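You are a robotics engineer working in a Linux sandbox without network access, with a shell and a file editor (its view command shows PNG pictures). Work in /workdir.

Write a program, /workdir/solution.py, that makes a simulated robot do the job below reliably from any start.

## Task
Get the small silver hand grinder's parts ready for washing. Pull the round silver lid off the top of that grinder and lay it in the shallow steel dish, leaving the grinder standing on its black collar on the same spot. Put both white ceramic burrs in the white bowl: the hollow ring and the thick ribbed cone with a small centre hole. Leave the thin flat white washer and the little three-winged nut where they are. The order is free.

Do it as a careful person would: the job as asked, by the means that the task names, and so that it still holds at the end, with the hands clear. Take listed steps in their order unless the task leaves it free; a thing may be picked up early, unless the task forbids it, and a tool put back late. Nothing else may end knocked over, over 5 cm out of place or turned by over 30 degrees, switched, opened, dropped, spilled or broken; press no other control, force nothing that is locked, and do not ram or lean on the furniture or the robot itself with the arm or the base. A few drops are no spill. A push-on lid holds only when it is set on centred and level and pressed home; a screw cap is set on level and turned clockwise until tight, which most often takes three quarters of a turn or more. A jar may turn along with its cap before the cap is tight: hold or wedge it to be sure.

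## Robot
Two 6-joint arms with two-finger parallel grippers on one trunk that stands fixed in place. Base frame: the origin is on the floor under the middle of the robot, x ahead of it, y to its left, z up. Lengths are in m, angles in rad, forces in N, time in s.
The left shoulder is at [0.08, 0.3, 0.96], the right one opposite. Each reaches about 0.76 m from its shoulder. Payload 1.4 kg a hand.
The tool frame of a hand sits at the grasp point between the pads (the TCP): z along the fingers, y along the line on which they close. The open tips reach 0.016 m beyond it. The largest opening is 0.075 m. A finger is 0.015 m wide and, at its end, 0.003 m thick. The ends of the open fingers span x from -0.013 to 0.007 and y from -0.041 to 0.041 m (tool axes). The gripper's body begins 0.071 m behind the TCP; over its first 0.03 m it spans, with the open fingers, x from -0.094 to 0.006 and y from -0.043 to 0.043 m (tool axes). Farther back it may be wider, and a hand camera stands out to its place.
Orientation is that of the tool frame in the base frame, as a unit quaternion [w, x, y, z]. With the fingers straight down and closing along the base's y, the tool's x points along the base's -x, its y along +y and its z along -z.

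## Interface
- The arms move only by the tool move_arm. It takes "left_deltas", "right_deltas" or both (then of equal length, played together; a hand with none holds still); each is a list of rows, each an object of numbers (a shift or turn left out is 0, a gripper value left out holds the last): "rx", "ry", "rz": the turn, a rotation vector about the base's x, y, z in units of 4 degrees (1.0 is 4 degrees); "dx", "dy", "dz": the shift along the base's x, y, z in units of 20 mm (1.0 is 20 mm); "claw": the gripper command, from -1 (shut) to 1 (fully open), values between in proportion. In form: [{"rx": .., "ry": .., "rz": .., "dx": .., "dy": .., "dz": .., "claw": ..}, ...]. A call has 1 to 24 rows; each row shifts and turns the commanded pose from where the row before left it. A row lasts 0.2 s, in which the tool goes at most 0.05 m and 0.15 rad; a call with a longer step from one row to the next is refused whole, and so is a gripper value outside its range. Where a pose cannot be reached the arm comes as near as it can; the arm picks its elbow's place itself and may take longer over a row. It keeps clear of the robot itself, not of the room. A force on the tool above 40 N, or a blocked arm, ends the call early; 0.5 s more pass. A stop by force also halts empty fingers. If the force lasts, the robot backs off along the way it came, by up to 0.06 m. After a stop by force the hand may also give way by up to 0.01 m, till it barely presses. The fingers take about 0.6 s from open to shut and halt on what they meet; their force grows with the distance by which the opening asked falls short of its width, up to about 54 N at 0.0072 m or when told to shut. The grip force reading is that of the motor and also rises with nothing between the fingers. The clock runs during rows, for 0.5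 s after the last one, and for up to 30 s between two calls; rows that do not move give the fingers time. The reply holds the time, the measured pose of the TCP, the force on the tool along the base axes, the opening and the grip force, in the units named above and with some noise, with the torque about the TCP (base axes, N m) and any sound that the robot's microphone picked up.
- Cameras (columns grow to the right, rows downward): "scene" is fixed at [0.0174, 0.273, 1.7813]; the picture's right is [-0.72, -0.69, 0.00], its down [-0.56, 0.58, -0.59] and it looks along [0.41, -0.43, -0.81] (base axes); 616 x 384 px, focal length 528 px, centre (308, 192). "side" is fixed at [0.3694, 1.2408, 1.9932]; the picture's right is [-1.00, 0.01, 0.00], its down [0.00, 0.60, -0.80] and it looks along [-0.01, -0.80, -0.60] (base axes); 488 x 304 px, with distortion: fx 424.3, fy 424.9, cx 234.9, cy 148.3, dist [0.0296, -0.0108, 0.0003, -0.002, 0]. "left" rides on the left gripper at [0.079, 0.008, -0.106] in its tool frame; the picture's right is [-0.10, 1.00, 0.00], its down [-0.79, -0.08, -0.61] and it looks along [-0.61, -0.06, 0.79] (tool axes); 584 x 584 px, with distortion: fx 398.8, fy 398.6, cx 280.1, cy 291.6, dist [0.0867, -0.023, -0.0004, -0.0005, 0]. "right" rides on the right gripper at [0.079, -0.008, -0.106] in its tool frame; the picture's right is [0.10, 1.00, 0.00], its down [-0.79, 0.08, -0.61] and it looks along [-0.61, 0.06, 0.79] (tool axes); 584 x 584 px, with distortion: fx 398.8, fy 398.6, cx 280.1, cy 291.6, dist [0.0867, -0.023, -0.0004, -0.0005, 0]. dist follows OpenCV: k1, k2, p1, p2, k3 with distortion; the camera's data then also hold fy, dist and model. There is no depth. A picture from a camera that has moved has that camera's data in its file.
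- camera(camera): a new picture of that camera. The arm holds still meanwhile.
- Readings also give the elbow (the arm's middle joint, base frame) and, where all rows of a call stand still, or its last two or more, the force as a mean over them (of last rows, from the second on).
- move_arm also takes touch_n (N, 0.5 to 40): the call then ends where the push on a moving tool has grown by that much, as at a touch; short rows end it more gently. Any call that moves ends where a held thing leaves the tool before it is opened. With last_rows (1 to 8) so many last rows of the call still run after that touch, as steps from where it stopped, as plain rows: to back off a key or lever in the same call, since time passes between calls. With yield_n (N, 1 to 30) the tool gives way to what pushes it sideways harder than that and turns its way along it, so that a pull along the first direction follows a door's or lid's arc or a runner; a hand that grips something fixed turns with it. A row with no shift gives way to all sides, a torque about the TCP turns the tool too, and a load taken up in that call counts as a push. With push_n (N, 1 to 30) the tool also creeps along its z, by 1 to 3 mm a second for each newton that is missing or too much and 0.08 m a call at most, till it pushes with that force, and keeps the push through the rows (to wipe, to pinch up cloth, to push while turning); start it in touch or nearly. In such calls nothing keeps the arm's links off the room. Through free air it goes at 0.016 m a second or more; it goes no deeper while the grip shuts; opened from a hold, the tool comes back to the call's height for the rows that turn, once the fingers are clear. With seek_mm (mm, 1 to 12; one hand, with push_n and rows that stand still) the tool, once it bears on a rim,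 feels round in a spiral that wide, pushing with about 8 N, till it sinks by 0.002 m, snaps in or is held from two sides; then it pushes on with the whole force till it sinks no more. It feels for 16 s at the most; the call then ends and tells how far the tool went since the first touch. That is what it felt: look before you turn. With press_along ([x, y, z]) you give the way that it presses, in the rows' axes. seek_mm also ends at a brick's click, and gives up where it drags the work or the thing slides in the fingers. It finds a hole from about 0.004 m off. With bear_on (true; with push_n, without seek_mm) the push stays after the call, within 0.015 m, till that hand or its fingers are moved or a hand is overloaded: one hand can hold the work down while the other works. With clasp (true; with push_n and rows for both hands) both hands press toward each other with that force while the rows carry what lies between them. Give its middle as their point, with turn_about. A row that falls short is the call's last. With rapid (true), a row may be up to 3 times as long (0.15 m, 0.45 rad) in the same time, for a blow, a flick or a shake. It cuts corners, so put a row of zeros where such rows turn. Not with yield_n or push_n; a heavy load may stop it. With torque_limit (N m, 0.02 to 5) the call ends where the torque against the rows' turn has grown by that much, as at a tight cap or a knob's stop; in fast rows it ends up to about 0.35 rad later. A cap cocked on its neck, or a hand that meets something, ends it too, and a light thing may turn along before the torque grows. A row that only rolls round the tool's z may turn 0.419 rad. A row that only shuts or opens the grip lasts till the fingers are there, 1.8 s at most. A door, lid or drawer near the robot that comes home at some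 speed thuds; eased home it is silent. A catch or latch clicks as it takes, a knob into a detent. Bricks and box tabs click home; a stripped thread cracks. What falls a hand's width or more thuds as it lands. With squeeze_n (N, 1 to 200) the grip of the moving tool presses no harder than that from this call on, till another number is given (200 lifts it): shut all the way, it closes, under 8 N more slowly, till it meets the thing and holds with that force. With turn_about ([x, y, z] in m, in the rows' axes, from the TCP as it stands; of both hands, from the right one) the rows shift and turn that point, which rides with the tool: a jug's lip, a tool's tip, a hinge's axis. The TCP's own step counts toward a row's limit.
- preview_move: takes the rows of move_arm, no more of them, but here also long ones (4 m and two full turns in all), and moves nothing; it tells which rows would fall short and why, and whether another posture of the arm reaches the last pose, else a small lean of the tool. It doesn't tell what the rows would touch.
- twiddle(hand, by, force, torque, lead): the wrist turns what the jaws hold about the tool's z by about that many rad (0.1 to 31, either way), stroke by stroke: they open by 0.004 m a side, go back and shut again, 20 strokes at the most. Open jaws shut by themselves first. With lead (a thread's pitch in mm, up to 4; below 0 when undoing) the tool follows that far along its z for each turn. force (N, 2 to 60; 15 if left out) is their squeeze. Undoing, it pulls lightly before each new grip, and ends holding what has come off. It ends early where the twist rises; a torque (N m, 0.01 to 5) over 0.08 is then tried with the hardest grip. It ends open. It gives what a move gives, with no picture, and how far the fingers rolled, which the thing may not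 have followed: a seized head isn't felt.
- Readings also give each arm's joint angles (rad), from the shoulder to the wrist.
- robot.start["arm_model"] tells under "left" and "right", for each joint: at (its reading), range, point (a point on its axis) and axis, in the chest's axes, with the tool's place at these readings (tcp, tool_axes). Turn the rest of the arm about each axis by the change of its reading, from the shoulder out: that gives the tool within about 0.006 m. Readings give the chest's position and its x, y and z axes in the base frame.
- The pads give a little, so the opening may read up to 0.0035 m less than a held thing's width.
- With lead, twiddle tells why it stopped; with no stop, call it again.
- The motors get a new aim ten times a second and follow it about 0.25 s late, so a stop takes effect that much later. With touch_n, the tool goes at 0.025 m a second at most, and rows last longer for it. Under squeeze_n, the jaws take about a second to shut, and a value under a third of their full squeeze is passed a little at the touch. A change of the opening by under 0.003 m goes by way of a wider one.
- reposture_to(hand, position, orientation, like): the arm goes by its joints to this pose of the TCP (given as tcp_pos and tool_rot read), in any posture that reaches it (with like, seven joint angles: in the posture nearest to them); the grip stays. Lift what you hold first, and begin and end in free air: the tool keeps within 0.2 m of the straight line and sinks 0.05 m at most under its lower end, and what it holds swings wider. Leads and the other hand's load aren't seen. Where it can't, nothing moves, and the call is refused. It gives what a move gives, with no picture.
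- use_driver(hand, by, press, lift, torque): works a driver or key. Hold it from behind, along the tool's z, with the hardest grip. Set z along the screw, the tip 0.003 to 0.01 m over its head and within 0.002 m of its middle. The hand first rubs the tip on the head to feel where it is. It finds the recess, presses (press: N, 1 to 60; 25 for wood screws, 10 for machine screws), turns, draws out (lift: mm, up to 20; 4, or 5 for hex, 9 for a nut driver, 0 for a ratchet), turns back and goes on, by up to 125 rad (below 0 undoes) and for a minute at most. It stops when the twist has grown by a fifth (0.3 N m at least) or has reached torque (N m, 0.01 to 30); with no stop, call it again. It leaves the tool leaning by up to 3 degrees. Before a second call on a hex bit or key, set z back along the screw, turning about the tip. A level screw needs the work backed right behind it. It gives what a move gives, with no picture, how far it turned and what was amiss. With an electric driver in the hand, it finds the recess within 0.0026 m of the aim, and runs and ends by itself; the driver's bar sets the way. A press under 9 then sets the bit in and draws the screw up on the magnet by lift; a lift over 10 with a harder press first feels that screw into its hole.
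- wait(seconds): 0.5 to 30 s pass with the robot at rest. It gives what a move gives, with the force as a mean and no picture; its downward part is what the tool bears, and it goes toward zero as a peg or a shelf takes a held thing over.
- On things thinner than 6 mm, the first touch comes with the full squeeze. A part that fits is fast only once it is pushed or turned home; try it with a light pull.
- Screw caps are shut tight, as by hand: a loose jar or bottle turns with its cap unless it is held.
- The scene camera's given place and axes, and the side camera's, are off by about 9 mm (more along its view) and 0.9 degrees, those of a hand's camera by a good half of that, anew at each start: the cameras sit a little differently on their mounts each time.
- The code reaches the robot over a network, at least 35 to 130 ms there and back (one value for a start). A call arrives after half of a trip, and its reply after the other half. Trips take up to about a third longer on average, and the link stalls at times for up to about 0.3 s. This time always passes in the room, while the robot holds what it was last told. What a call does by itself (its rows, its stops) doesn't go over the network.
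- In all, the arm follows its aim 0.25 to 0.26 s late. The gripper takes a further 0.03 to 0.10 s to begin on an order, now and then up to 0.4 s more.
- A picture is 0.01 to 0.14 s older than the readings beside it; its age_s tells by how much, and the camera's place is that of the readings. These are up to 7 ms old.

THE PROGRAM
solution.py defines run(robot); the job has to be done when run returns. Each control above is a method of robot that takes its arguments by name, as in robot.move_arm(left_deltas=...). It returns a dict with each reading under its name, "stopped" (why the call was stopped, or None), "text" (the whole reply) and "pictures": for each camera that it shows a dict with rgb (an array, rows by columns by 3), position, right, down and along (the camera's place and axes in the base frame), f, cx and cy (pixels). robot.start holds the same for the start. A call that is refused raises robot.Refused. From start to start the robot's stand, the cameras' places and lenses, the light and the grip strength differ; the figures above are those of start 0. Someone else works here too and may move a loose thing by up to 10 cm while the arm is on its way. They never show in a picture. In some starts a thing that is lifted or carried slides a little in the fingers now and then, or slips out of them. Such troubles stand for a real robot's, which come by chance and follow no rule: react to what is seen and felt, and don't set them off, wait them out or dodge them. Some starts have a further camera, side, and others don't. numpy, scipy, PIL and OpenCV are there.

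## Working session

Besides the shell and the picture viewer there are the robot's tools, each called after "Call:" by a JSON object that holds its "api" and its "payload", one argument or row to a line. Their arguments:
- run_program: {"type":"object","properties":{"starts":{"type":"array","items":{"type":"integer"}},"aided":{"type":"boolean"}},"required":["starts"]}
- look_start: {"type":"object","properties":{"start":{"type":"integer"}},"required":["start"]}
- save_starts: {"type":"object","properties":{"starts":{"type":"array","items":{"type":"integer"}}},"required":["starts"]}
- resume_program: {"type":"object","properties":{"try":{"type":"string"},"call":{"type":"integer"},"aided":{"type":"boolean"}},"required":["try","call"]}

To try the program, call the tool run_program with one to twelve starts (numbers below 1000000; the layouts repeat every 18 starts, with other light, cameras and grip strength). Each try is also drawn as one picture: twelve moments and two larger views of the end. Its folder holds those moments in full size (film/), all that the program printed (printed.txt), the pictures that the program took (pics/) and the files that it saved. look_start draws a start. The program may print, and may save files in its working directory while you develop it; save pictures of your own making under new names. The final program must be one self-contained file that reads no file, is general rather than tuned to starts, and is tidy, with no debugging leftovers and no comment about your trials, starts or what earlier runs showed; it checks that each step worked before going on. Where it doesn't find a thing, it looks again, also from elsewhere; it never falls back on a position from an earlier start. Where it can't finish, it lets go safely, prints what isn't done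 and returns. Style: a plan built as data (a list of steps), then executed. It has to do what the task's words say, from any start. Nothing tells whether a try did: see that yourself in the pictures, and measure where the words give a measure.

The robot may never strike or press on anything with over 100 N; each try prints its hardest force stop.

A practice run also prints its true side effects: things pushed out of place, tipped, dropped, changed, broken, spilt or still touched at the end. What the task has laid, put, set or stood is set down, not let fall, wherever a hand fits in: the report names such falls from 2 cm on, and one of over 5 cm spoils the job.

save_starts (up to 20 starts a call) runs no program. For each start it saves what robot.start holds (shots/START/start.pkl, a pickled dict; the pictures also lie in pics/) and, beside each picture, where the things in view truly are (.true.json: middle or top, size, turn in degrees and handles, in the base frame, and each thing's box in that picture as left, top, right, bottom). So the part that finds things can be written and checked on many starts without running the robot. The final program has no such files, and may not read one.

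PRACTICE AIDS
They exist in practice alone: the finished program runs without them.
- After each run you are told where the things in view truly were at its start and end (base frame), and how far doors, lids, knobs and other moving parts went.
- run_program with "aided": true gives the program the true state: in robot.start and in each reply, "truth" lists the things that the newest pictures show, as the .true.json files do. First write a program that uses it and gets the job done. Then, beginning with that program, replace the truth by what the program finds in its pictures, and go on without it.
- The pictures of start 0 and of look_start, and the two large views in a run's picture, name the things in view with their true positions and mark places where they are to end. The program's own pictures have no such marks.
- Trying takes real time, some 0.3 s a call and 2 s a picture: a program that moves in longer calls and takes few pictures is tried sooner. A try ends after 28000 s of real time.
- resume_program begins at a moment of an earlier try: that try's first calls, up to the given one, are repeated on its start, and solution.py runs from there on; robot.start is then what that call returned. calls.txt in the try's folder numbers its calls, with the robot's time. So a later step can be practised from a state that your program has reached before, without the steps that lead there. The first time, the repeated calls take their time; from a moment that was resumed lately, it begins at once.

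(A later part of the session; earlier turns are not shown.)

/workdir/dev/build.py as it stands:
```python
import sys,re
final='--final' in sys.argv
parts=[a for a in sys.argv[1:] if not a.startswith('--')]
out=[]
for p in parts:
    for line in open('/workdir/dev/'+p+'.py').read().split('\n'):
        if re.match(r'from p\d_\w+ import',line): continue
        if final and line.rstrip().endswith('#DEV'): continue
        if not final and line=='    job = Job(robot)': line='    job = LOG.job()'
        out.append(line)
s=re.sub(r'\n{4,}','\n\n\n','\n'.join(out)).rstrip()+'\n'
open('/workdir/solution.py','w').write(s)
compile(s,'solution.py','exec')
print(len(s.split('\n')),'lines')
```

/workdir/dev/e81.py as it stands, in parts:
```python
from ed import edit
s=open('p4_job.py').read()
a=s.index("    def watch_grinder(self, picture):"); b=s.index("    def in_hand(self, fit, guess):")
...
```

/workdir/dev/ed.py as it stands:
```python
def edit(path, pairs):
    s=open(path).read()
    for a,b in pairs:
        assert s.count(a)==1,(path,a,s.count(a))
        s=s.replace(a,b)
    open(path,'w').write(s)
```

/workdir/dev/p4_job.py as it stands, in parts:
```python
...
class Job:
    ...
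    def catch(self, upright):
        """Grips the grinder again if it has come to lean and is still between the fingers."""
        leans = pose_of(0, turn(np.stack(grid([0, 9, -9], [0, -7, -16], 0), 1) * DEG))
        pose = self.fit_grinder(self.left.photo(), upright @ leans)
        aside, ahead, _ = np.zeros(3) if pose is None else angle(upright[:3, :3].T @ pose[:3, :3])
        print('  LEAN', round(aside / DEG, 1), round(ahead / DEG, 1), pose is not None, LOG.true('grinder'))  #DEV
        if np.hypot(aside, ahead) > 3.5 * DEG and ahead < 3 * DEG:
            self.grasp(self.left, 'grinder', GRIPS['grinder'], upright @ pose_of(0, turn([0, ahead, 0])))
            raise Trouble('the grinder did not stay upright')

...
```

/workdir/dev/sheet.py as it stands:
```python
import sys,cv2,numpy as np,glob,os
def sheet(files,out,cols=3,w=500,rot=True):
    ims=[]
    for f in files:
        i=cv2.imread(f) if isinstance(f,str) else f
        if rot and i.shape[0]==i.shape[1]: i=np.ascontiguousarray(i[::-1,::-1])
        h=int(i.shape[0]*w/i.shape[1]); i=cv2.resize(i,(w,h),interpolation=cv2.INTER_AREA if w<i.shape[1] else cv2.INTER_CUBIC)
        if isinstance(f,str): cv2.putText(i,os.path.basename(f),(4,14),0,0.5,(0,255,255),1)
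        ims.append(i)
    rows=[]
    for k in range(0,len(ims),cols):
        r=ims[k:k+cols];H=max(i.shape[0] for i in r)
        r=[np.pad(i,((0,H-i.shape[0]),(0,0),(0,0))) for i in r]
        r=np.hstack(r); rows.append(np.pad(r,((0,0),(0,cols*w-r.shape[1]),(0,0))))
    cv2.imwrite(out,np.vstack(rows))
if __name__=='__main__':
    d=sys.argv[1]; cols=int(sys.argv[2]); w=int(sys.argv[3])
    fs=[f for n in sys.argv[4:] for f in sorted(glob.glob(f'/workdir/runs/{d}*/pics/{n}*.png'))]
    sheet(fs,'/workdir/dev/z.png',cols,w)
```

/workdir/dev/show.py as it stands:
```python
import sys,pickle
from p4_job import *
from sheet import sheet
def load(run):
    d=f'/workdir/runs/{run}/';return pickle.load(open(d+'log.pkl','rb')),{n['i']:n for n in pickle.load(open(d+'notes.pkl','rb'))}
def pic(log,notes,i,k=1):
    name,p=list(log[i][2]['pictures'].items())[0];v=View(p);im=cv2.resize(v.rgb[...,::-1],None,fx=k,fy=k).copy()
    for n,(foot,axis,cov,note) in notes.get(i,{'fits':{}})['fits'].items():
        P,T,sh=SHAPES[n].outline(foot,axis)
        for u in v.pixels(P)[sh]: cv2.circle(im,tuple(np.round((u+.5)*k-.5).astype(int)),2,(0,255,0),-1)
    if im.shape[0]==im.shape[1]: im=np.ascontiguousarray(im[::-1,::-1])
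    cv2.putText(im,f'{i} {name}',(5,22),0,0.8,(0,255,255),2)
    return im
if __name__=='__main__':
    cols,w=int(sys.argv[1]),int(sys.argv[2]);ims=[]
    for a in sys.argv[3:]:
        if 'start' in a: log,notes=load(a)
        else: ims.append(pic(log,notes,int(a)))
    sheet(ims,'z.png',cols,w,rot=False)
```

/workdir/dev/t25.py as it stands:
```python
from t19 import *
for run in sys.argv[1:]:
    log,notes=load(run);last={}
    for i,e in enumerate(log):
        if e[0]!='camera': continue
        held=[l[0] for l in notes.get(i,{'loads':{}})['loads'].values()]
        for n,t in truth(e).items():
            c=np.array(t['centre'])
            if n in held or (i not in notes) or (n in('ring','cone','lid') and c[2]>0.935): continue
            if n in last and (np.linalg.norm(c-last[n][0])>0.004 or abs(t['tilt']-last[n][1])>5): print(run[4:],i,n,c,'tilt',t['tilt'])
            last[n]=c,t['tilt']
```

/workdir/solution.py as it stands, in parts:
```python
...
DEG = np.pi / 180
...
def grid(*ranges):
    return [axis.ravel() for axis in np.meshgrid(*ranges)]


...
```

Call:
{"api": "run_program", "payload": {
  "starts": [106,39,71,72,73,74],
  "aided": true
}}

```text
start 106: the program ran to its end; ended at 374 s after 200 calls; force stops 0; side effects: none; picture: runs/052_start106/film.png
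truly, at the start (base frame, m): small coffee grinder middle [0.58, -0.07, 0.961], turned 90.0 degrees; small grinder cone burr middle [0.59, 0.05, 0.908], turned 90.0 degrees; white cupping bowl middle [0.48, 0.03, 0.929], turned 90.0 degrees; small grinder ring burr middle [0.55, 0.13, 0.907], turned 90.0 degrees; small grinder catch cup middle [0.465, -0.296, 0.926], turned 90.0 degrees; steel parts dish middle [0.51, -0.19, 0.912], turned 90.0 degrees; dark roast jar middle [0.45, -0.64, 0.947], turned 90.0 degrees; small grinder lid middle [0.58, -0.07, 1.0], turned 90.0 degrees; coffee press middle [0.49, 0.63, 0.986], turned 110.0 degrees; dark roast jar lid middle [0.45, -0.64, 0.996], turned 90.0 degrees; plunger middle [0.499, 0.605, 1.023], turned 110.0 degrees
truly, at the end (base frame, m): small coffee grinder middle [0.603, -0.073, 0.958], turned 80.0 degrees; small grinder cone burr middle [0.48, 0.029, 0.916], turned 119.0 degrees; white cupping bowl middle [0.48, 0.03, 0.929], turned 90.0 degrees; small grinder ring burr middle [0.478, 0.03, 0.914], turned 77.0 degrees; small grinder catch cup middle [0.465, -0.296, 0.926], turned 90.0 degrees; small grinder lid middle [0.512, -0.188, 0.913], turned -61.0 degrees; steel parts dish middle [0.51, -0.19, 0.912], turned 90.0 degrees; plunger middle [0.499, 0.605, 1.023], turned 110.0 degrees; dark roast jar lid middle [0.45, -0.64, 0.996], turned 90.0 degrees; coffee press middle [0.49, 0.63, 0.986], turned 110.0 degrees
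truly, parts that move: small grinder crank knob turns from 0 (shut) to 360 (open) degrees: -0 at the start, -0 to -0 on the way, -0 at the end; small grinder shaft turns from 0 (shut) to 360 (open) degrees: -0 at the start, -4.3 to -0 on the way, -4.3 at the end; tall grinder crank knob turns from 0 (shut) to 360 (open) degrees: 0 at the start, 0 to 0 on the way, 0 at the end

start 39: the program ran to its end; ended at 378 s after 186 calls; force stops 0; side effects: grinder tipped; grinder was pushed out of place; picture: runs/052_start39/film.png
truly, at the start (base frame, m): small coffee grinder middle [0.53, -0.07, 0.961], turned 90.0 degrees; small grinder cone burr middle [0.54, 0.05, 0.908], turned 90.0 degrees; white cupping bowl middle [0.43, 0.03, 0.929], turned 90.0 degrees; small grinder ring burr middle [0.5, 0.13, 0.907], turned 90.0 degrees; dark roast jar lid middle [0.4, -0.64, 0.996], turned 90.0 degrees; dark roast jar middle [0.4, -0.64, 0.947], turned 90.0 degrees; small grinder catch cup middle [0.415, -0.296, 0.926], turned 90.0 degrees; plunger middle [0.449, 0.605, 1.023], turned 110.0 degrees; coffee press middle [0.44, 0.63, 0.986], turned 110.0 degrees; steel parts dish middle [0.46, -0.19, 0.912], turned 90.0 degrees; small grinder lid middle [0.53, -0.07, 1.0], turned 90.0 degrees
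truly, at the end (base frame, m): small coffee grinder middle [0.496, -0.126, 0.938], turned 119.0 degrees; small grinder cone burr middle [0.429, 0.03, 0.915], turned 76.0 degrees; white cupping bowl middle [0.43, 0.03, 0.929], turned 90.0 degrees; small grinder ring burr middle [0.429, 0.031, 0.914], turned 75.0 degrees; small grinder catch cup middle [0.415, -0.296, 0.926], turned 90.0 degrees; small grinder lid middle [0.464, -0.19, 0.913], turned 7.0 degrees; steel parts dish middle [0.458, -0.193, 0.912], turned 90.0 degrees; small grinder shaft middle [0.504, -0.114, 0.933], turned to -1.0 degrees (shut 0.0, open 360.0); plunger middle [0.449, 0.605, 1.023], turned 110.0 degrees; coffee press middle [0.44, 0.63, 0.986], turned 110.0 degrees; dark roast jar lid middle [0.4, -0.64, 0.996], turned 90.0 degrees; small grinder crank knob middle [0.748, -0.169, 0.923], turned to -0.0 degrees (shut 0.0, open 360.0); small grinder click washer middle [0.675, 0.008, 0.902], turned 105.0 degrees
truly, parts that move: small grinder crank knob turns from 0 (shut) to 360 (open) degrees: -0 at the start, -0 to -0 on the way, -0 at the end; small grinder shaft turns from 0 (shut) to 360 (open) degrees: -0 at the start, -1 to 0.1 on the way, -1 at the end; tall grinder crank knob turns from 0 (shut) to 360 (open) degrees: 0 at the start, 0 to 0 on the way, 0 at the end; small grinder burr spring slides from 0 (shut) to 2 (open) mm: 2.5 at the start, 2.5 to 2.5 on the way, 2.5 at the end

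start 71: the program ran to its end; ended at 370 s after 205 calls; force stops 0; side effects: none; picture: runs/052_start71/film.png
truly, at the start (base frame, m): small coffee grinder middle [0.58, -0.07, 0.961], turned 90.0 degrees; small grinder cone burr middle [0.59, 0.05, 0.908], turned 90.0 degrees; white cupping bowl middle [0.48, 0.03, 0.929], turned 90.0 degrees; small grinder ring burr middle [0.55, 0.13, 0.907], turned 90.0 degrees; small grinder catch cup middle [0.465, -0.296, 0.926], turned 90.0 degrees; steel parts dish middle [0.51, -0.19, 0.912], turned 90.0 degrees; dark roast jar middle [0.45, -0.64, 0.947], turned 90.0 degrees; small grinder lid middle [0.58, -0.07, 1.0], turned 90.0 degrees; coffee press middle [0.49, 0.63, 0.986], turned 110.0 degrees; dark roast jar lid middle [0.45, -0.64, 0.996], turned 90.0 degrees; plunger middle [0.499, 0.605, 1.023], turned 110.0 degrees
truly, at the end (base frame, m): small coffee grinder middle [0.579, -0.071, 0.961], turned 88.0 degrees; small grinder cone burr middle [0.48, 0.03, 0.915], turned 125.0 degrees; white cupping bowl middle [0.48, 0.03, 0.929], turned 90.0 degrees; small grinder ring burr middle [0.48, 0.029, 0.914], turned 78.0 degrees; small grinder catch cup middle [0.465, -0.296, 0.926], turned 90.0 degrees; small grinder lid middle [0.512, -0.188, 0.913], turned -56.0 degrees; steel parts dish middle [0.51, -0.19, 0.912], turned 90.0 degrees; plunger middle [0.499, 0.605, 1.023], turned 110.0 degrees; dark roast jar lid middle [0.45, -0.64, 0.996], turned 90.0 degrees; coffee press middle [0.49, 0.63, 0.986], turned 110.0 degrees
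truly, parts that move: small grinder crank knob turns from 0 (shut) to 360 (open) degrees: -0 at the start, -0 to -0 on the way, -0 at the end; small grinder shaft turns from 0 (shut) to 360 (open) degrees: -0 at the start, -0.7 to -0 on the way, -0.7 at the end; tall grinder crank knob turns from 0 (shut) to 360 (open) degrees: 0 at the start, 0 to 0 on the way, 0 at the end

start 72: the program ran to its end; ended at 556 s after 343 calls; force stops 0; side effects: none; picture: runs/052_start72/film.png
truly, at the start (base frame, m): small coffee grinder middle [0.53, -0.07, 0.961], turned 90.0 degrees; small grinder cone burr middle [0.54, 0.05, 0.908], turned 90.0 degrees; white cupping bowl middle [0.43, 0.03, 0.929], turned 90.0 degrees; small grinder ring burr middle [0.5, 0.13, 0.907], turned 90.0 degrees; dark roast jar lid middle [0.4, -0.64, 0.996], turned 90.0 degrees; dark roast jar middle [0.4, -0.64, 0.947], turned 90.0 degrees; small grinder catch cup middle [0.415, -0.296, 0.926], turned 90.0 degrees; plunger middle [0.449, 0.605, 1.023], turned 110.0 degrees; coffee press middle [0.44, 0.63, 0.986], turned 110.0 degrees; light roast jar lid middle [0.44, -0.75, 0.996], turned 90.0 degrees; light roast jar middle [0.44, -0.75, 0.947], turned 90.0 degrees; steel parts dish middle [0.46, -0.19, 0.912], turned 90.0 degrees; small grinder lid middle [0.53, -0.07, 1.0], turned 90.0 degrees
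truly, at the end (base frame, m): small coffee grinder middle [0.521, -0.05, 0.958], turned 101.0 degrees; small grinder cone burr middle [0.416, 0.066, 0.915], turned 116.0 degrees; white cupping bowl middle [0.416, 0.063, 0.929], turned 86.0 degrees; small grinder ring burr middle [0.415, 0.066, 0.914], turned 77.0 degrees; small grinder catch cup middle [0.415, -0.296, 0.926], turned 90.0 degrees; small grinder lid middle [0.464, -0.189, 0.913], turned 10.0 degrees; steel parts dish middle [0.46, -0.19, 0.912], turned 90.0 degrees; plunger middle [0.449, 0.605, 1.023], turned 110.0 degrees; dark roast jar lid middle [0.4, -0.64, 0.996], turned 90.0 degrees; coffee press middle [0.44, 0.63, 0.986], turned 110.0 degrees; small grinder click washer middle [0.675, 0.008, 0.902], turned 105.0 degrees; small grinder crank knob middle [0.748, -0.169, 0.923], turned to -0.0 degrees (shut 0.0, open 360.0); dark roast jar middle [0.4, -0.64, 0.947], turned 90.0 degrees
truly, parts that move: small grinder crank knob turns from 0 (shut) to 360 (open) degrees: -0 at the start, -0 to -0 on the way, -0 at the end; small grinder shaft turns from 0 (shut) to 360 (open) degrees: -0 at the start, -4.2 to -0 on the way, -2.3 at the end; tall grinder crank knob turns from 0 (shut) to 360 (open) degrees: 0 at the start, 0 to 0 on the way, 0 at the end

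start 73: the program ran to its end; ended at 375 s after 206 calls; force stops 0; side effects: none; picture: runs/052_start73/film.png
truly, at the start (base frame, m): small coffee grinder middle [0.63, -0.07, 0.961], turned 90.0 degrees; small grinder cone burr middle [0.64, 0.05, 0.908], turned 90.0 degrees; white cupping bowl middle [0.53, 0.03, 0.929], turned 90.0 degrees; small grinder ring burr middle [0.6, 0.13, 0.907], turned 90.0 degrees; small grinder catch cup middle [0.515, -0.296, 0.926], turned 90.0 degrees; steel parts dish middle [0.56, -0.19, 0.912], turned 90.0 degrees; dark roast jar middle [0.5, -0.64, 0.947], turned 90.0 degrees; coffee press middle [0.54, 0.63, 0.986], turned 110.0 degrees; dark roast jar lid middle [0.5, -0.64, 0.996], turned 90.0 degrees; small grinder lid middle [0.63, -0.07, 1.0], turned 90.0 degrees; plunger middle [0.549, 0.605, 1.023], turned 110.0 degrees
truly, at the end (base frame, m): small coffee grinder middle [0.641, -0.084, 0.958], turned 79.0 degrees; small grinder cone burr middle [0.531, 0.029, 0.918], turned 117.0 degrees; white cupping bowl middle [0.53, 0.03, 0.929], turned 90.0 degrees; small grinder ring burr middle [0.529, 0.03, 0.914], turned 78.0 degrees; small grinder catch cup middle [0.515, -0.296, 0.926], turned 90.0 degrees; small grinder lid middle [0.558, -0.189, 0.913], turned -54.0 degrees; steel parts dish middle [0.56, -0.19, 0.912], turned 90.0 degrees; plunger middle [0.549, 0.605, 1.023], turned 110.0 degrees
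truly, parts that move: small grinder crank knob turns from 0 (shut) to 360 (open) degrees: -0 at the start, -0 to -0 on the way, -0 at the end; small grinder shaft turns from 0 (shut) to 360 (open) degrees: -0 at the start, -5.5 to -0 on the way, -5.5 at the end; tall grinder crank knob turns from 0 (shut) to 360 (open) degrees: 0 at the start, 0 to 0 on the way, 0 at the end

start 74: the program ran to its end; ended at 376 s after 217 calls; force stops 0; side effects: none; picture: runs/052_start74/film.png
truly, at the start (base frame, m): small coffee grinder middle [0.58, -0.07, 0.961], turned 90.0 degrees; small grinder cone burr middle [0.59, 0.05, 0.908], turned 90.0 degrees; white cupping bowl middle [0.48, 0.03, 0.929], turned 90.0 degrees; small grinder ring burr middle [0.55, 0.13, 0.907], turned 90.0 degrees; small grinder catch cup middle [0.465, -0.296, 0.926], turned 90.0 degrees; steel parts dish middle [0.51, -0.19, 0.912], turned 90.0 degrees; small grinder lid middle [0.58, -0.07, 1.0], turned 90.0 degrees; coffee press middle [0.49, 0.63, 0.986], turned 110.0 degrees; dark roast jar lid middle [0.45, -0.64, 0.996], turned 90.0 degrees; plunger middle [0.499, 0.605, 1.023], turned 110.0 degrees
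truly, at the end (base frame, m): small coffee grinder middle [0.582, -0.072, 0.961], turned 88.0 degrees; small grinder cone burr middle [0.479, 0.031, 0.915], turned 110.0 degrees; white cupping bowl middle [0.48, 0.03, 0.929], turned 90.0 degrees; small grinder ring burr middle [0.478, 0.031, 0.914], turned 78.0 degrees; small grinder catch cup middle [0.465, -0.296, 0.926], turned 90.0 degrees; small grinder lid middle [0.511, -0.189, 0.913], turned -55.0 degrees; steel parts dish middle [0.51, -0.19, 0.912], turned 90.0 degrees; plunger middle [0.499, 0.605, 1.023], turned 110.0 degrees; dark roast jar lid middle [0.45, -0.64, 0.996], turned 90.0 degrees; coffee press middle [0.49, 0.63, 0.986], turned 110.0 degrees
truly, parts that move: small grinder crank knob turns from 0 (shut) to 360 (open) degrees: -0 at the start, -0 to -0 on the way, -0 at the end; small grinder shaft turns from 0 (shut) to 360 (open) degrees: -0 at the start, -1.1 to -0 on the way, -1.1 at the end; tall grinder crank knob turns from 0 (shut) to 360 (open) degrees: 0 at the start, 0 to 0 on the way, 0 at the end
```

```bash
cd /workdir/dev; cp final_044.py ../solution.py; cd ../runs; for r in 052_*; do echo "== $r"; sed -n '/STEP stand/,$p' $r/trace.txt | grep "DROPPED\|LEAN\|RELEASED\|Trouble\|Not \|grasp\|held\|level\| fit \|look" | sed 's/  */ /g' | cut -c1-150 | awk '/DROPPED/{f=1} f' | head -${N:-13}; done
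```

```text
== 052_start106
163 DROPPED lean [-0.3 -2.5 -4.2 0.1 0.4 -0.2] ([0.597, -0.085, 0.958], 19)
165 RELEASED 0 [ 1.6 -1.2 0.1 -0.2 -0.4 -0.2] jump [ 0.2 -2.6 -3.7 0.3 0.5 -0.1]
166 fit 0.19 9
166 LEAN 0.0 0.0 False ([0.603, -0.073, 0.958], 19)
168 look l 6.6 7.8 -18.8 4.9 2.7 -0.9 | wash 0.72/10 (11 -7) dish 0.47/14 (-1 0) bowl 0.48/2 (-2 1) t112
172 look l -2.9 4.7 -4.6 1.0 3.4 -0.9 | dish 0.79/3 (-2 -1) cup 0.72/1 (-2 -1) bowl 0.67/5 (-2 -0) wash 0.61/3 t114
175 look r 0.6 -1.4 -3.2 -2.3 0.8 1.5 | dish 0.92/0 (-2 -0) bowl 0.79/0 (-2 -0) t118
179 look l 2.2 8.3 -10.0 2.9 2.8 -1.3 | dish 0.77/3 (-2 -1) bowl 0.76/1 (-2 -0) wash 0.74/1 (-1 -1) t120
183 look r 0.2 -2.3 -4.1 -2.6 0.7 0.9 | dish 0.87/0 (-2 -1) bowl 0.81/1 (-2 -0) wash 0.67/1 (2 -2) t121
187 look l -0.5 4.4 -6.9 1.7 3.7 -0.8 | dish 0.86/4 (-2 -1) bowl 0.77/1 (-2 -0) wash 0.60/1 (-4 3) cup 0.56/0 (-2 -1) t123
191 look r 0.4 -1.8 -2.2 -2.3 1.1 1.3 | dish 0.91/0 (-2 -1) bowl 0.80/0 (-2 -0) wash 0.53/1* (30 -30) t124
195 look l 0.0 3.9 -5.5 1.2 3.5 -0.9 | wash 0.77/5 (2 3) t126
199 look r -0.2 -3.2 -2.2 -1.5 1.7 1.5 | dish 0.93/0 (-2 -1) cup 0.80/2 (-2 -1) t127
== 052_start39
150 DROPPED lean [ 0.5 -3.3 1.8 -0.3 -0.7 -0. ] ([0.496, -0.126, 0.938], 71)
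152 RELEASED 0 [ 1.8 -2.2 -0. 0.2 -0.6 0.3] jump [-0.2 -3.7 2.9 -0.3 -0.8 0.1]
153 fit 0.17 9
153 LEAN 0.0 0.0 False ([0.496, -0.126, 0.938], 71)
155 look l -3.1 -11.1 1.5 1.6 -3.5 0.1 | bowl 0.52/1 (-2 -2) t130
158 look l -6.9 -5.6 2.1 3.0 -2.2 -0.4 | bowl 0.77/1 (-2 -2) wash 0.72/1 t133
161 look r 2.2 -1.7 -2.6 -1.5 0.2 3.5 | bowl 0.69/0 (-2 -2) wash 0.67/1 (-2 -3) dish 0.30/0 (-0 1) t134
165 look l -5.7 -6.5 -0.6 2.9 -1.6 -1.2 | dish 0.79/0 (-0 0) bowl 0.67/2 (-2 -2) wash 0.43/3 (10 -13) t137
169 look r 0.8 -4.2 -5.1 -2.0 0.8 3.9 | dish 0.76/0 (-0 0) bowl 0.73/2 (-2 -2) wash 0.73/7 (3 1) t140
173 look l -3.6 -2.6 2.8 3.1 -2.0 -0.9 | wash 0.78/1 (-3 6) bowl 0.69/1 (-2 -2) dish 0.72/3 (-0 0) t141
177 look r 2.6 -1.2 -5.6 -1.3 0.4 4.0 | bowl 0.74/1 (-2 -2) wash 0.68/1 (-0 2) dish 0.44/0 (-0 0) t142
181 look l -3.6 -2.8 2.0 3.1 -1.5 -1.0 | wash 0.78/0 (-1 5) t144
185 look r -1.8 -2.4 -1.7 -0.8 1.8 3.7 | dish 0.86/1 (-0 0) wash 0.72/1 (5 2) cup 0.68/5 (-3 -2) t145
== 052_start71
181 DROPPED lean [-0.4 -3.4 -1.8 -0.3 0.3 -0.2] ([0.576, -0.083, 0.959], 14)
183 RELEASED 0 [ 1.4 0.5 -0.2 -0. -0.1 -0. ] jump [ 0.4 -3.6 -1.4 -0.2 0.4 -0.3]
184 fit 0.74 2
184 LEAN 13.7 -2.0 True ([0.576, -0.083, 0.959], 14)
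185 grasp grinder 0.0463
185 Trouble: the grinder did not stay upright.
187 fit 0.81 1
187 held in hand [-2.6 3. 0.3 -1.1 -1.4 2. ] foot [ 2.1 -2.5 -0.1] tilt [-0.28 -1.64] ([0.581, -0.075, 0.961], 2)
191 level 3 [ 0.2 -0.5 1.1 -0.4 -0. -0.2]
194 fit 0.82 1
194 held in hand [-2.6 3. 0.3 -1.2 -1.3 2.1] foot [-0.2 -0.7 -0.1] tilt [-0.07 0.21] ([0.579, -0.07, 0.961], 1)
198 RELEASED 0 [-0.2 -0.7 -0.1 -0.2 -0.1 -0.1] jump [ 0.1 -0.9 1.8 -0.1 0. -0.2]
199 fit 0.83 1
== 052_start72
155 DROPPED lean [ 2.8 0. -2.4 -0.1 0.1 0. ] ([0.54, -0.059, 0.96], 13)
157 RELEASED 0 [ 0.8 0.2 0. 0.1 -0.4 0.4] jump [ 3.8 -0.6 -2.8 -0.1 0.1 0.1]
158 fit 0.81 6
158 LEAN -10.9 -8.0 True ([0.54, -0.059, 0.96], 13)
159 grasp grinder 0.0465
159 Trouble: the grinder did not stay upright.
161 fit 0.76 9
161 held in hand [ -3. -1.9 -1.5 1. -14.2 -1.9] foot [ 1.7 -1. 0.9] tilt [-2.05 13.84] ([0.53, -0.055, 0.959], 14)
170 level 7 [ 2.7 -3.1 5.4 -0.9 -1.2 -0.3]
173 fit 0.79 1
173 held in hand [ -2.6 -1.7 -1.9 1. -13.8 -1.8] foot [ 5.4 -4.2 6.4] tilt [-1.08 1.18] ([0.528, -0.069, 0.961], 2)
182 level 7 [ 0.4 -0.9 3.6 -0.4 -0.5 -0. ]
185 fit 0.79 1
== 052_start73
169 DROPPED lean [-1.4 -2.6 -7.5 0.5 0.2 0. ] ([0.64, -0.084, 0.958], 19)
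171 RELEASED 0 [-1.3 2.5 0.1 -0. -0.1 0.3] jump [-0.1 -1.9 -6.5 0.4 0.3 -0. ]
172 fit 0.13 9
172 LEAN 0.0 0.0 False ([0.641, -0.084, 0.958], 19)
174 look l 3.7 6.1 -15.4 1.4 3.2 1.1 | bowl 0.39/2 (-2 1) dish 0.35/0 (-2 1) t111
178 look l -3.1 3.9 -2.7 -0.4 3.7 0.7 | cup 0.82/1 (-4 1) dish 0.80/2 (-2 1) wash 0.60/1 bowl 0.60/5 (-2 0) t113
181 look r 0.8 2.8 -0.6 -2.1 -0.9 3.0 | dish 0.89/1 (-3 1) bowl 0.82/1 (-2 0) t116
185 look l 0.6 6.3 -6.2 1.1 3.3 1.1 | dish 0.79/7 (-3 0) bowl 0.64/2 (-2 0) wash 0.61/1 (-7 2) t117
189 look r -1.5 0.1 -1.5 -2.1 0.3 3.4 | dish 0.93/0 (-3 0) bowl 0.83/0 (-2 0) wash 0.50/0 (-9 -1) t120
193 look l -3.8 4.8 -3.3 0.6 3.9 1.1 | bowl 0.74/1 (-2 0) wash 0.63/0 (-5 4) cup 0.44/0 (-4 1) t122
197 look r 1.1 0.9 -1.3 -1.9 -0.9 3.2 | dish 0.89/0 (-3 0) bowl 0.85/0 (-2 0) t124
201 look l -2.1 2.0 0.5 0.2 4.0 1.0 | wash 0.41/1 bowl 0.35/2 (-2 -0) t125
205 look r -1.8 3.2 1.2 -1.6 1.0 2.2 | dish 0.84/0 (-3 0) cup 0.73/6 (-4 1) wash 0.52/1 t126
== 052_start74
185 DROPPED lean [-0.3 1.4 1.6 -0.4 -0.4 -0.1] ([0.575, -0.055, 0.96], 12)
187 RELEASED 0 [-1.2 2.6 0.2 0. -0.1 0.4] jump [ 0.2 0.9 3.1 -0.3 -0.3 -0.2]
188 fit 0.73 3
188 LEAN -10.0 -5.5 True ([0.575, -0.055, 0.96], 12)
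189 grasp grinder 0.0462
189 Trouble: the grinder did not stay upright.
191 fit 0.81 1
191 held in hand [ 1.6 0.6 1.1 -0.1 -7.3 0.1] foot [0.6 4.5 0.6] tilt [-7.79 1.49] ([0.573, -0.064, 0.96], 7)
200 level 7 [ 2.8 -2. 2.2 -0.8 -0.9 0.1]
203 fit 0.79 1
203 held in hand [ 1.6 0.6 1.1 -0.1 -7.3 0.1] foot [ 1.4 -1.8 0.1] tilt [-0.51 1. ] ([0.581, -0.071, 0.961], 1)
204 level 0 [ 1.5 -2.5 1. -0.2 0.2 -0.1]
207 fit 0.79 1
```

```bash
cd /workdir/runs; sed -n '/STEP stand/,$p' 052_start72/trace.txt | grep "DROPPED\|LEAN\|RELEASED\|Trouble\|Not \|grasp\|held\|level\|STEP\|backdrop" | sed 's/  */ /g; s/in hand//' | cut -c1-125 | tail -n +12 | awk 'NR<8 || NR>26' | head -40; grep -h "LEAN" 052_start71/trace.txt 052_start74/trace.txt; cd ../dev; python3 t25.py 052_start72 | head -12
```

```text
160 STEP stand the grinder on its spot T322
161 backdrop [-0.1 -0.9 0.2 0.1 -0. 0.2] lead [-2.8 0.2 2.6 -0. 0.1 -0.1]
161 held  [ -3. -1.9 -1.5 1. -14.2 -1.9] foot [ 1.7 -1. 0.9] tilt [-2.05 13.84] ([0.53, -0.055, 0.959], 14)
170 level 7 [ 2.7 -3.1 5.4 -0.9 -1.2 -0.3]
173 backdrop [-0.4 -1. -1.5 -0.3 0.3 -0.2] lead [-2.1 1.4 -2.1 0.5 0.6 0. ]
173 held  [ -2.6 -1.7 -1.9 1. -13.8 -1.8] foot [ 5.4 -4.2 6.4] tilt [-1.08 1.18] ([0.528, -0.069, 0.961], 2)
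182 level 7 [ 0.4 -0.9 3.6 -0.4 -0.5 -0. ]
257 held  [ -2.6 -1.5 -2. 1. -13.6 -1.8] foot [ 5.3 -4.4 6.2] tilt [-0.79 0.59] ([0.529, -0.071, 0.961], 1)
266 level 7 [ 2.1 -2. 3.7 -0.4 -0.5 0. ]
269 backdrop [-0.7 -0.6 -1.6 -0.2 0.3 -0.3] lead [-2.6 2.4 -2.4 0.1 -0.3 -0.1]
269 held  [ -2.7 -1.5 -2. 1. -13.9 -1.8] foot [ 4. -3.4 5. ] tilt [-0.4 0.99] ([0.53, -0.071, 0.961], 1)
278 level 7 [ 1. -0.7 1.7 -0.2 -0.4 -0.1]
281 backdrop [ 0. -1.1 -1.4 -0.2 0.4 -0.3] lead [-3.6 2.2 -2.9 0.3 0.1 0. ]
281 held  [ -2.6 -1.5 -2. 1. -13.8 -1.8] foot [ 6.1 -3.3 6.1] tilt [-0.75 0.59] ([0.529, -0.071, 0.961], 1)
290 level 7 [ 1.5 -2.1 2.7 -0.3 -0.4 -0.2]
293 backdrop [-0.7 -1.1 -2. -0.3 0.4 -0.2] lead [-2.5 2.9 -2.9 0.3 -0.1 0. ]
293 held  [ -2.6 -1.4 -2.1 0.9 -13.8 -1.7] foot [ 2.9 -3.9 4.9] tilt [-0.36 0.76] ([0.529, -0.071, 0.961], 1)
302 level 7 [ 1.1 -0.5 2.8 -0.6 -0.8 -0. ]
305 backdrop [ 0.1 -1.3 -1.1 -0.3 0. -0.3] lead [-13. 7.5 -15.8 2.3 3.5 -0.2]
305 held  [ -2.5 -1.4 -2.1 0.9 -13.7 -1.6] foot [15. -8.8 7.5] tilt [-2.35 1.36] ([0.53, -0.07, 0.961], 3)
309 RELEASED 11 [15. -8.8 7.5 -1.4 -2.4 -0.2] jump [-6.8 4.8 -9.4 1.4 2.3 0. ]
310 LEAN 0.0 0.0 False ([0.516, -0.057, 0.958], 19)
343 Not confirmed: that the grinder is where it belongs.
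184   LEAN 13.7 -2.0 True ([0.576, -0.083, 0.959], 14)
199   LEAN 0.4 -0.0 True ([0.579, -0.071, 0.961], 0)
188   LEAN -10.0 -5.5 True ([0.575, -0.055, 0.96], 12)
212   LEAN 0.3 -0.1 True ([0.582, -0.072, 0.961], 0)
start72 19 ring [0.585 0.135 0.907] tilt 0
start72 39 ring [0.429 0.034 0.914] tilt 0
start72 71 cone [0.429 0.034 0.915] tilt 0
start72 312 grinder [ 0.521 -0.05   0.958] tilt 19
start72 312 cone [0.416 0.066 0.915] tilt 0
start72 312 bowl [0.416 0.063 0.929] tilt 0
start72 312 ring [0.415 0.066 0.914] tilt 0
```

```bash
cd /workdir/dev; sed -n '/^29[3-9] \|^30[0-9] \|^31[0-3] /p' ../runs/052_start72/trace.txt | sed 's/  */ /g' | cut -c1-200; python3 - <<'E'
import pickle,numpy as np
L=pickle.load(open('/workdir/runs/052_start72/log.pkl','rb'))
for i in (154,160,162,172,292,294,298,302,303,304,306,307,308,311):
    n,kw,r=L[i]
    if 'left_tcp_pos' in r: print(i,n,r['left_tcp_pos'],r['left_wrist_force'],r['left_joint angles'],r['stopped'],[l[:160] for l in r['text'].split('\n') if 'reach' in l or 'clear' in l or 'short' in l])
print(L[0][2]['arm_model']['left']['range'])
E
python3 show.py 4 440 052_start72 158 173 305 310
```

```text
293 backdrop [-0.7 -1.1 -2. -0.3 0.4 -0.2] lead [-2.5 2.9 -2.9 0.3 -0.1 0. ]
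293 fit 0.78 1
293 held in hand [ -2.6 -1.4 -2.1 0.9 -13.8 -1.7] foot [ 2.9 -3.9 4.9] tilt [-0.36 0.76] ([0.529, -0.071, 0.961], 1)
294 move l -0.3 0.6 3.4 -0.8 -0.8 0.1 F [-14. 7.3 -3.7] w 0.0463
302 level 7 [ 1.1 -0.5 2.8 -0.6 -0.8 -0. ]
305 backdrop [ 0.1 -1.3 -1.1 -0.3 0. -0.3] lead [-13. 7.5 -15.8 2.3 3.5 -0.2]
305 fit 0.81 1
305 held in hand [ -2.5 -1.4 -2.1 0.9 -13.7 -1.6] foot [15. -8.8 7.5] tilt [-2.35 1.36] ([0.53, -0.07, 0.961], 3)
309 RELEASED 11 [15. -8.8 7.5 -1.4 -2.4 -0.2] jump [-6.8 4.8 -9.4 1.4 2.3 0. ]
310 fit 0.17 9
310 LEAN 0.0 0.0 False ([0.516, -0.057, 0.958], 19)
311 move l -5.7 -3.3 7.0 -1.0 -0.6 -0.4 F [-13. 5. -5.3] w 0.075
312 look l -0.5 -6.4 14.2 -2.5 -4.8 0.0 | t137
312 travel left 0.002 0.0 0.045
313 move l 2.3 4.3 -10.4 1.1 0.7 0.4 F [ 0.9 -0.2 -2.5] w 0.075
154 move_arm [0.5449, -0.0543, 0.9449] [-6.4, 2.5, -1.1] [0.468, 0.789, 0.0, 1.166, 0.311, 0.833, -0.445] None []
160 wait [0.5411, -0.056, 0.9406] [1.0, -0.5, 0.3] [0.473, 0.785, 0.0, 1.189, 0.297, 0.834, -0.443] None []
162 move_arm [0.5375, -0.0659, 0.9209] [-0.2, 1.3, 0.5] [0.538, 1.114, 0.0, 0.483, 0.963, 1.004, -0.572] None []
172 wait [0.546, -0.0718, 0.9482] [-11.1, 5.7, -3.1] [0.538, 1.056, 0.0, 0.52, 0.89, 0.998, -0.574] None []
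292 wait [0.5445, -0.0717, 0.9472] [10.1, -5.5, 4.3] [0.541, 1.07, 0.0, 0.492, 0.915, 1.002, -0.565] None []
294 move_arm [0.5406, -0.0677, 0.9457] [-14.0, 7.3, -3.7] [0.539, 0.991, 0.0, 0.649, 0.833, 1.007, -0.569] None []
298 move_arm [0.5415, -0.0688, 0.9457] [-4.9, 2.3, 3.0] [0.541, 1.025, 0.0, 0.583, 0.876, 1.011, -0.572] None []
302 move_arm [0.5398, -0.0681, 0.9332] [9.2, -4.4, 6.6] [0.541, 1.093, 0.0, 0.483, 0.949, 1.007, -0.574] None []
303 move_arm [0.5364, -0.0656, 0.91] [8.0, -4.8, -1.7] [0.539, 1.19, 0.0, 0.361, 1.038, 1.005, -0.571] None []
304 wait [0.553, -0.0753, 0.9472] [5.9, -3.4, 3.9] [0.539, 1.15, 0.0, 0.344, 0.963, 1.005, -0.571] None []
306 move_arm [0.548, -0.0723, 0.9422] [1.8, -0.8, 0.8] [0.539, 1.141, 0.0, 0.368, 0.976, 1.005, -0.572] None []
307 wait [0.548, -0.0723, 0.9421] [2.0, -1.8, 0.9] [0.539, 1.141, 0.0, 0.368, 0.976, 1.005, -0.572] None []
308 move_arm [0.5461, -0.0708, 0.9397] [-1.1, 0.2, 1.6] [0.538, 1.136, 0.0, 0.382, 0.981, 1.005, -0.572] None []
311 move_arm [0.525, -0.0217, 0.9906] [-13.0, 5.0, -5.3] [0.473, 0.813, 0.0, 0.789, 0.92, 0.955, -0.635] None []
[[-2.58309, 3.01942], [-1.53589, 2.05949], [0.0, 0.0], [0.03491, 3.05433], [-1.53589, 1.53589], [0.03491, 3.10669], [-2.05949, 2.05949]]
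```

View /workdir/dev/z.png

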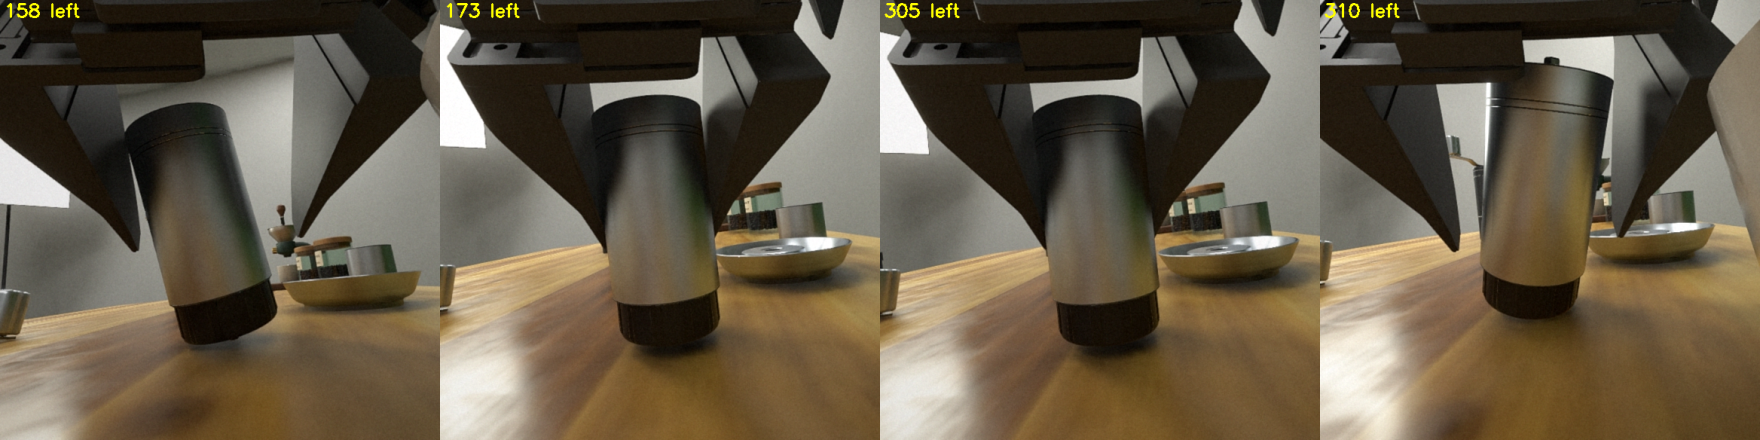

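```bash
cd /workdir/dev; : > drop.txt; python3 - <<'E'
from ed import edit
edit('p4_job.py',[("grid([0, 9, -9], [0, -7, -16], 0)","grid([0, 9, -9], [0, -6], 0)"),
("> 3.5 * DEG and ahead < 3 * DEG:","> 3.5 * DEG and -10 * DEG < ahead < 3 * DEG:"),
("Grips the grinder again if it has come to lean and is still between the fingers.","Grips the grinder again if it has come to lean against a finger.")])
E
python3 build.py --final p1_vision p2_world p3_arm p4_job; cp ../solution.py final_053.py; diff final_044.py final_053.py
```

```text
1549 lines
1000,1005c1000,1003
<     def watch_grinder(self, picture):
<         """Measures how the grinder sits in the holding hand."""
<         view, pose, mount = View(picture), self.loads[self.left][1], pose_of(*self.left.eye.mount)
<         fits = []
<         for swing, slide in product((0, -7, 7, -14, 14), (0, -5, 5, -10, 10, -16)):
<             guess = np.linalg.inv(mount) @ pose_of(0, turn([0, swing * DEG, 0])) @ pose @ pose_of(UP * slide * MM, np.eye(3))
---
>     def fit_grinder(self, picture, guesses):
>         """The grinder's pose in the left tool's frame, from the guess that a picture bears out. None if it bears out none."""
>         view, fits = View(picture), []
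>         for guess in np.linalg.inv(pose_of(*self.left.eye.mount)) @ guesses:
1010,1012c1008,1016
<         if fit.score() > 0.45:
<             self.loads[self.left] = 'grinder', self.in_hand(fit.match(self.home.sighting), pose)
<         return fit.score() > 0.45
---
>         return self.in_hand(fit.match(self.home.sighting), guesses[0]) if fit.score() > 0.45 else None
> 
>     def watch_grinder(self, picture):
>         """Measures how the grinder sits in the holding hand."""
>         slide, swing = grid(np.array([0, -5, 5, -10, 10, -16]) * MM, np.array([0, -7, 7, -14, 14]) * DEG)
>         guesses = pose_of(0, turn(np.outer(swing, [0, 1, 0]))) @ self.loads[self.left][1] @ pose_of(np.outer(slide, UP), np.eye(3))
>         pose = self.fit_grinder(picture, guesses)
>         if pose is not None:
>             self.loads[self.left] = 'grinder', pose
1459,1461c1463,1465
<         self.release(arm, WIDEST)
<         arm.wait(1.5)
<         self.unsure.add('grinder')
---
>         upright = self.loads[arm][1]
>         self.let_go()
>         self.catch(upright)
1467a1472,1489
>     def let_go(self):
>         """Parting fingers may take the grinder aside with them, so they first open by too little for it to tip over."""
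>         arm = self.left
>         self.unsure.add('grinder')
>         self.release(arm, arm.opening + 4 * MM)
>         arm.wait(1)
>         arm.claw(WIDEST)
>         arm.wait(1.5)
> 
>     def catch(self, upright):
>         """Grips the grinder again if it has come to lean against a finger."""
>         leans = pose_of(0, turn(np.stack(grid([0, 9, -9], [0, -6], 0), 1) * DEG))
>         pose = self.fit_grinder(self.left.photo(), upright @ leans)
>         aside, ahead, _ = np.zeros(3) if pose is None else angle(upright[:3, :3].T @ pose[:3, :3])
>         if np.hypot(aside, ahead) > 3.5 * DEG and -10 * DEG < ahead < 3 * DEG:
>             self.grasp(self.left, 'grinder', GRIPS['grinder'], upright @ pose_of(0, turn([0, ahead, 0])))
>             raise Trouble('the grinder did not stay upright')
> 
1483d1504
<             self.unsure.add('grinder')
1485c1506
<             self.release(arm, WIDEST)
---
>             self.let_go()
```

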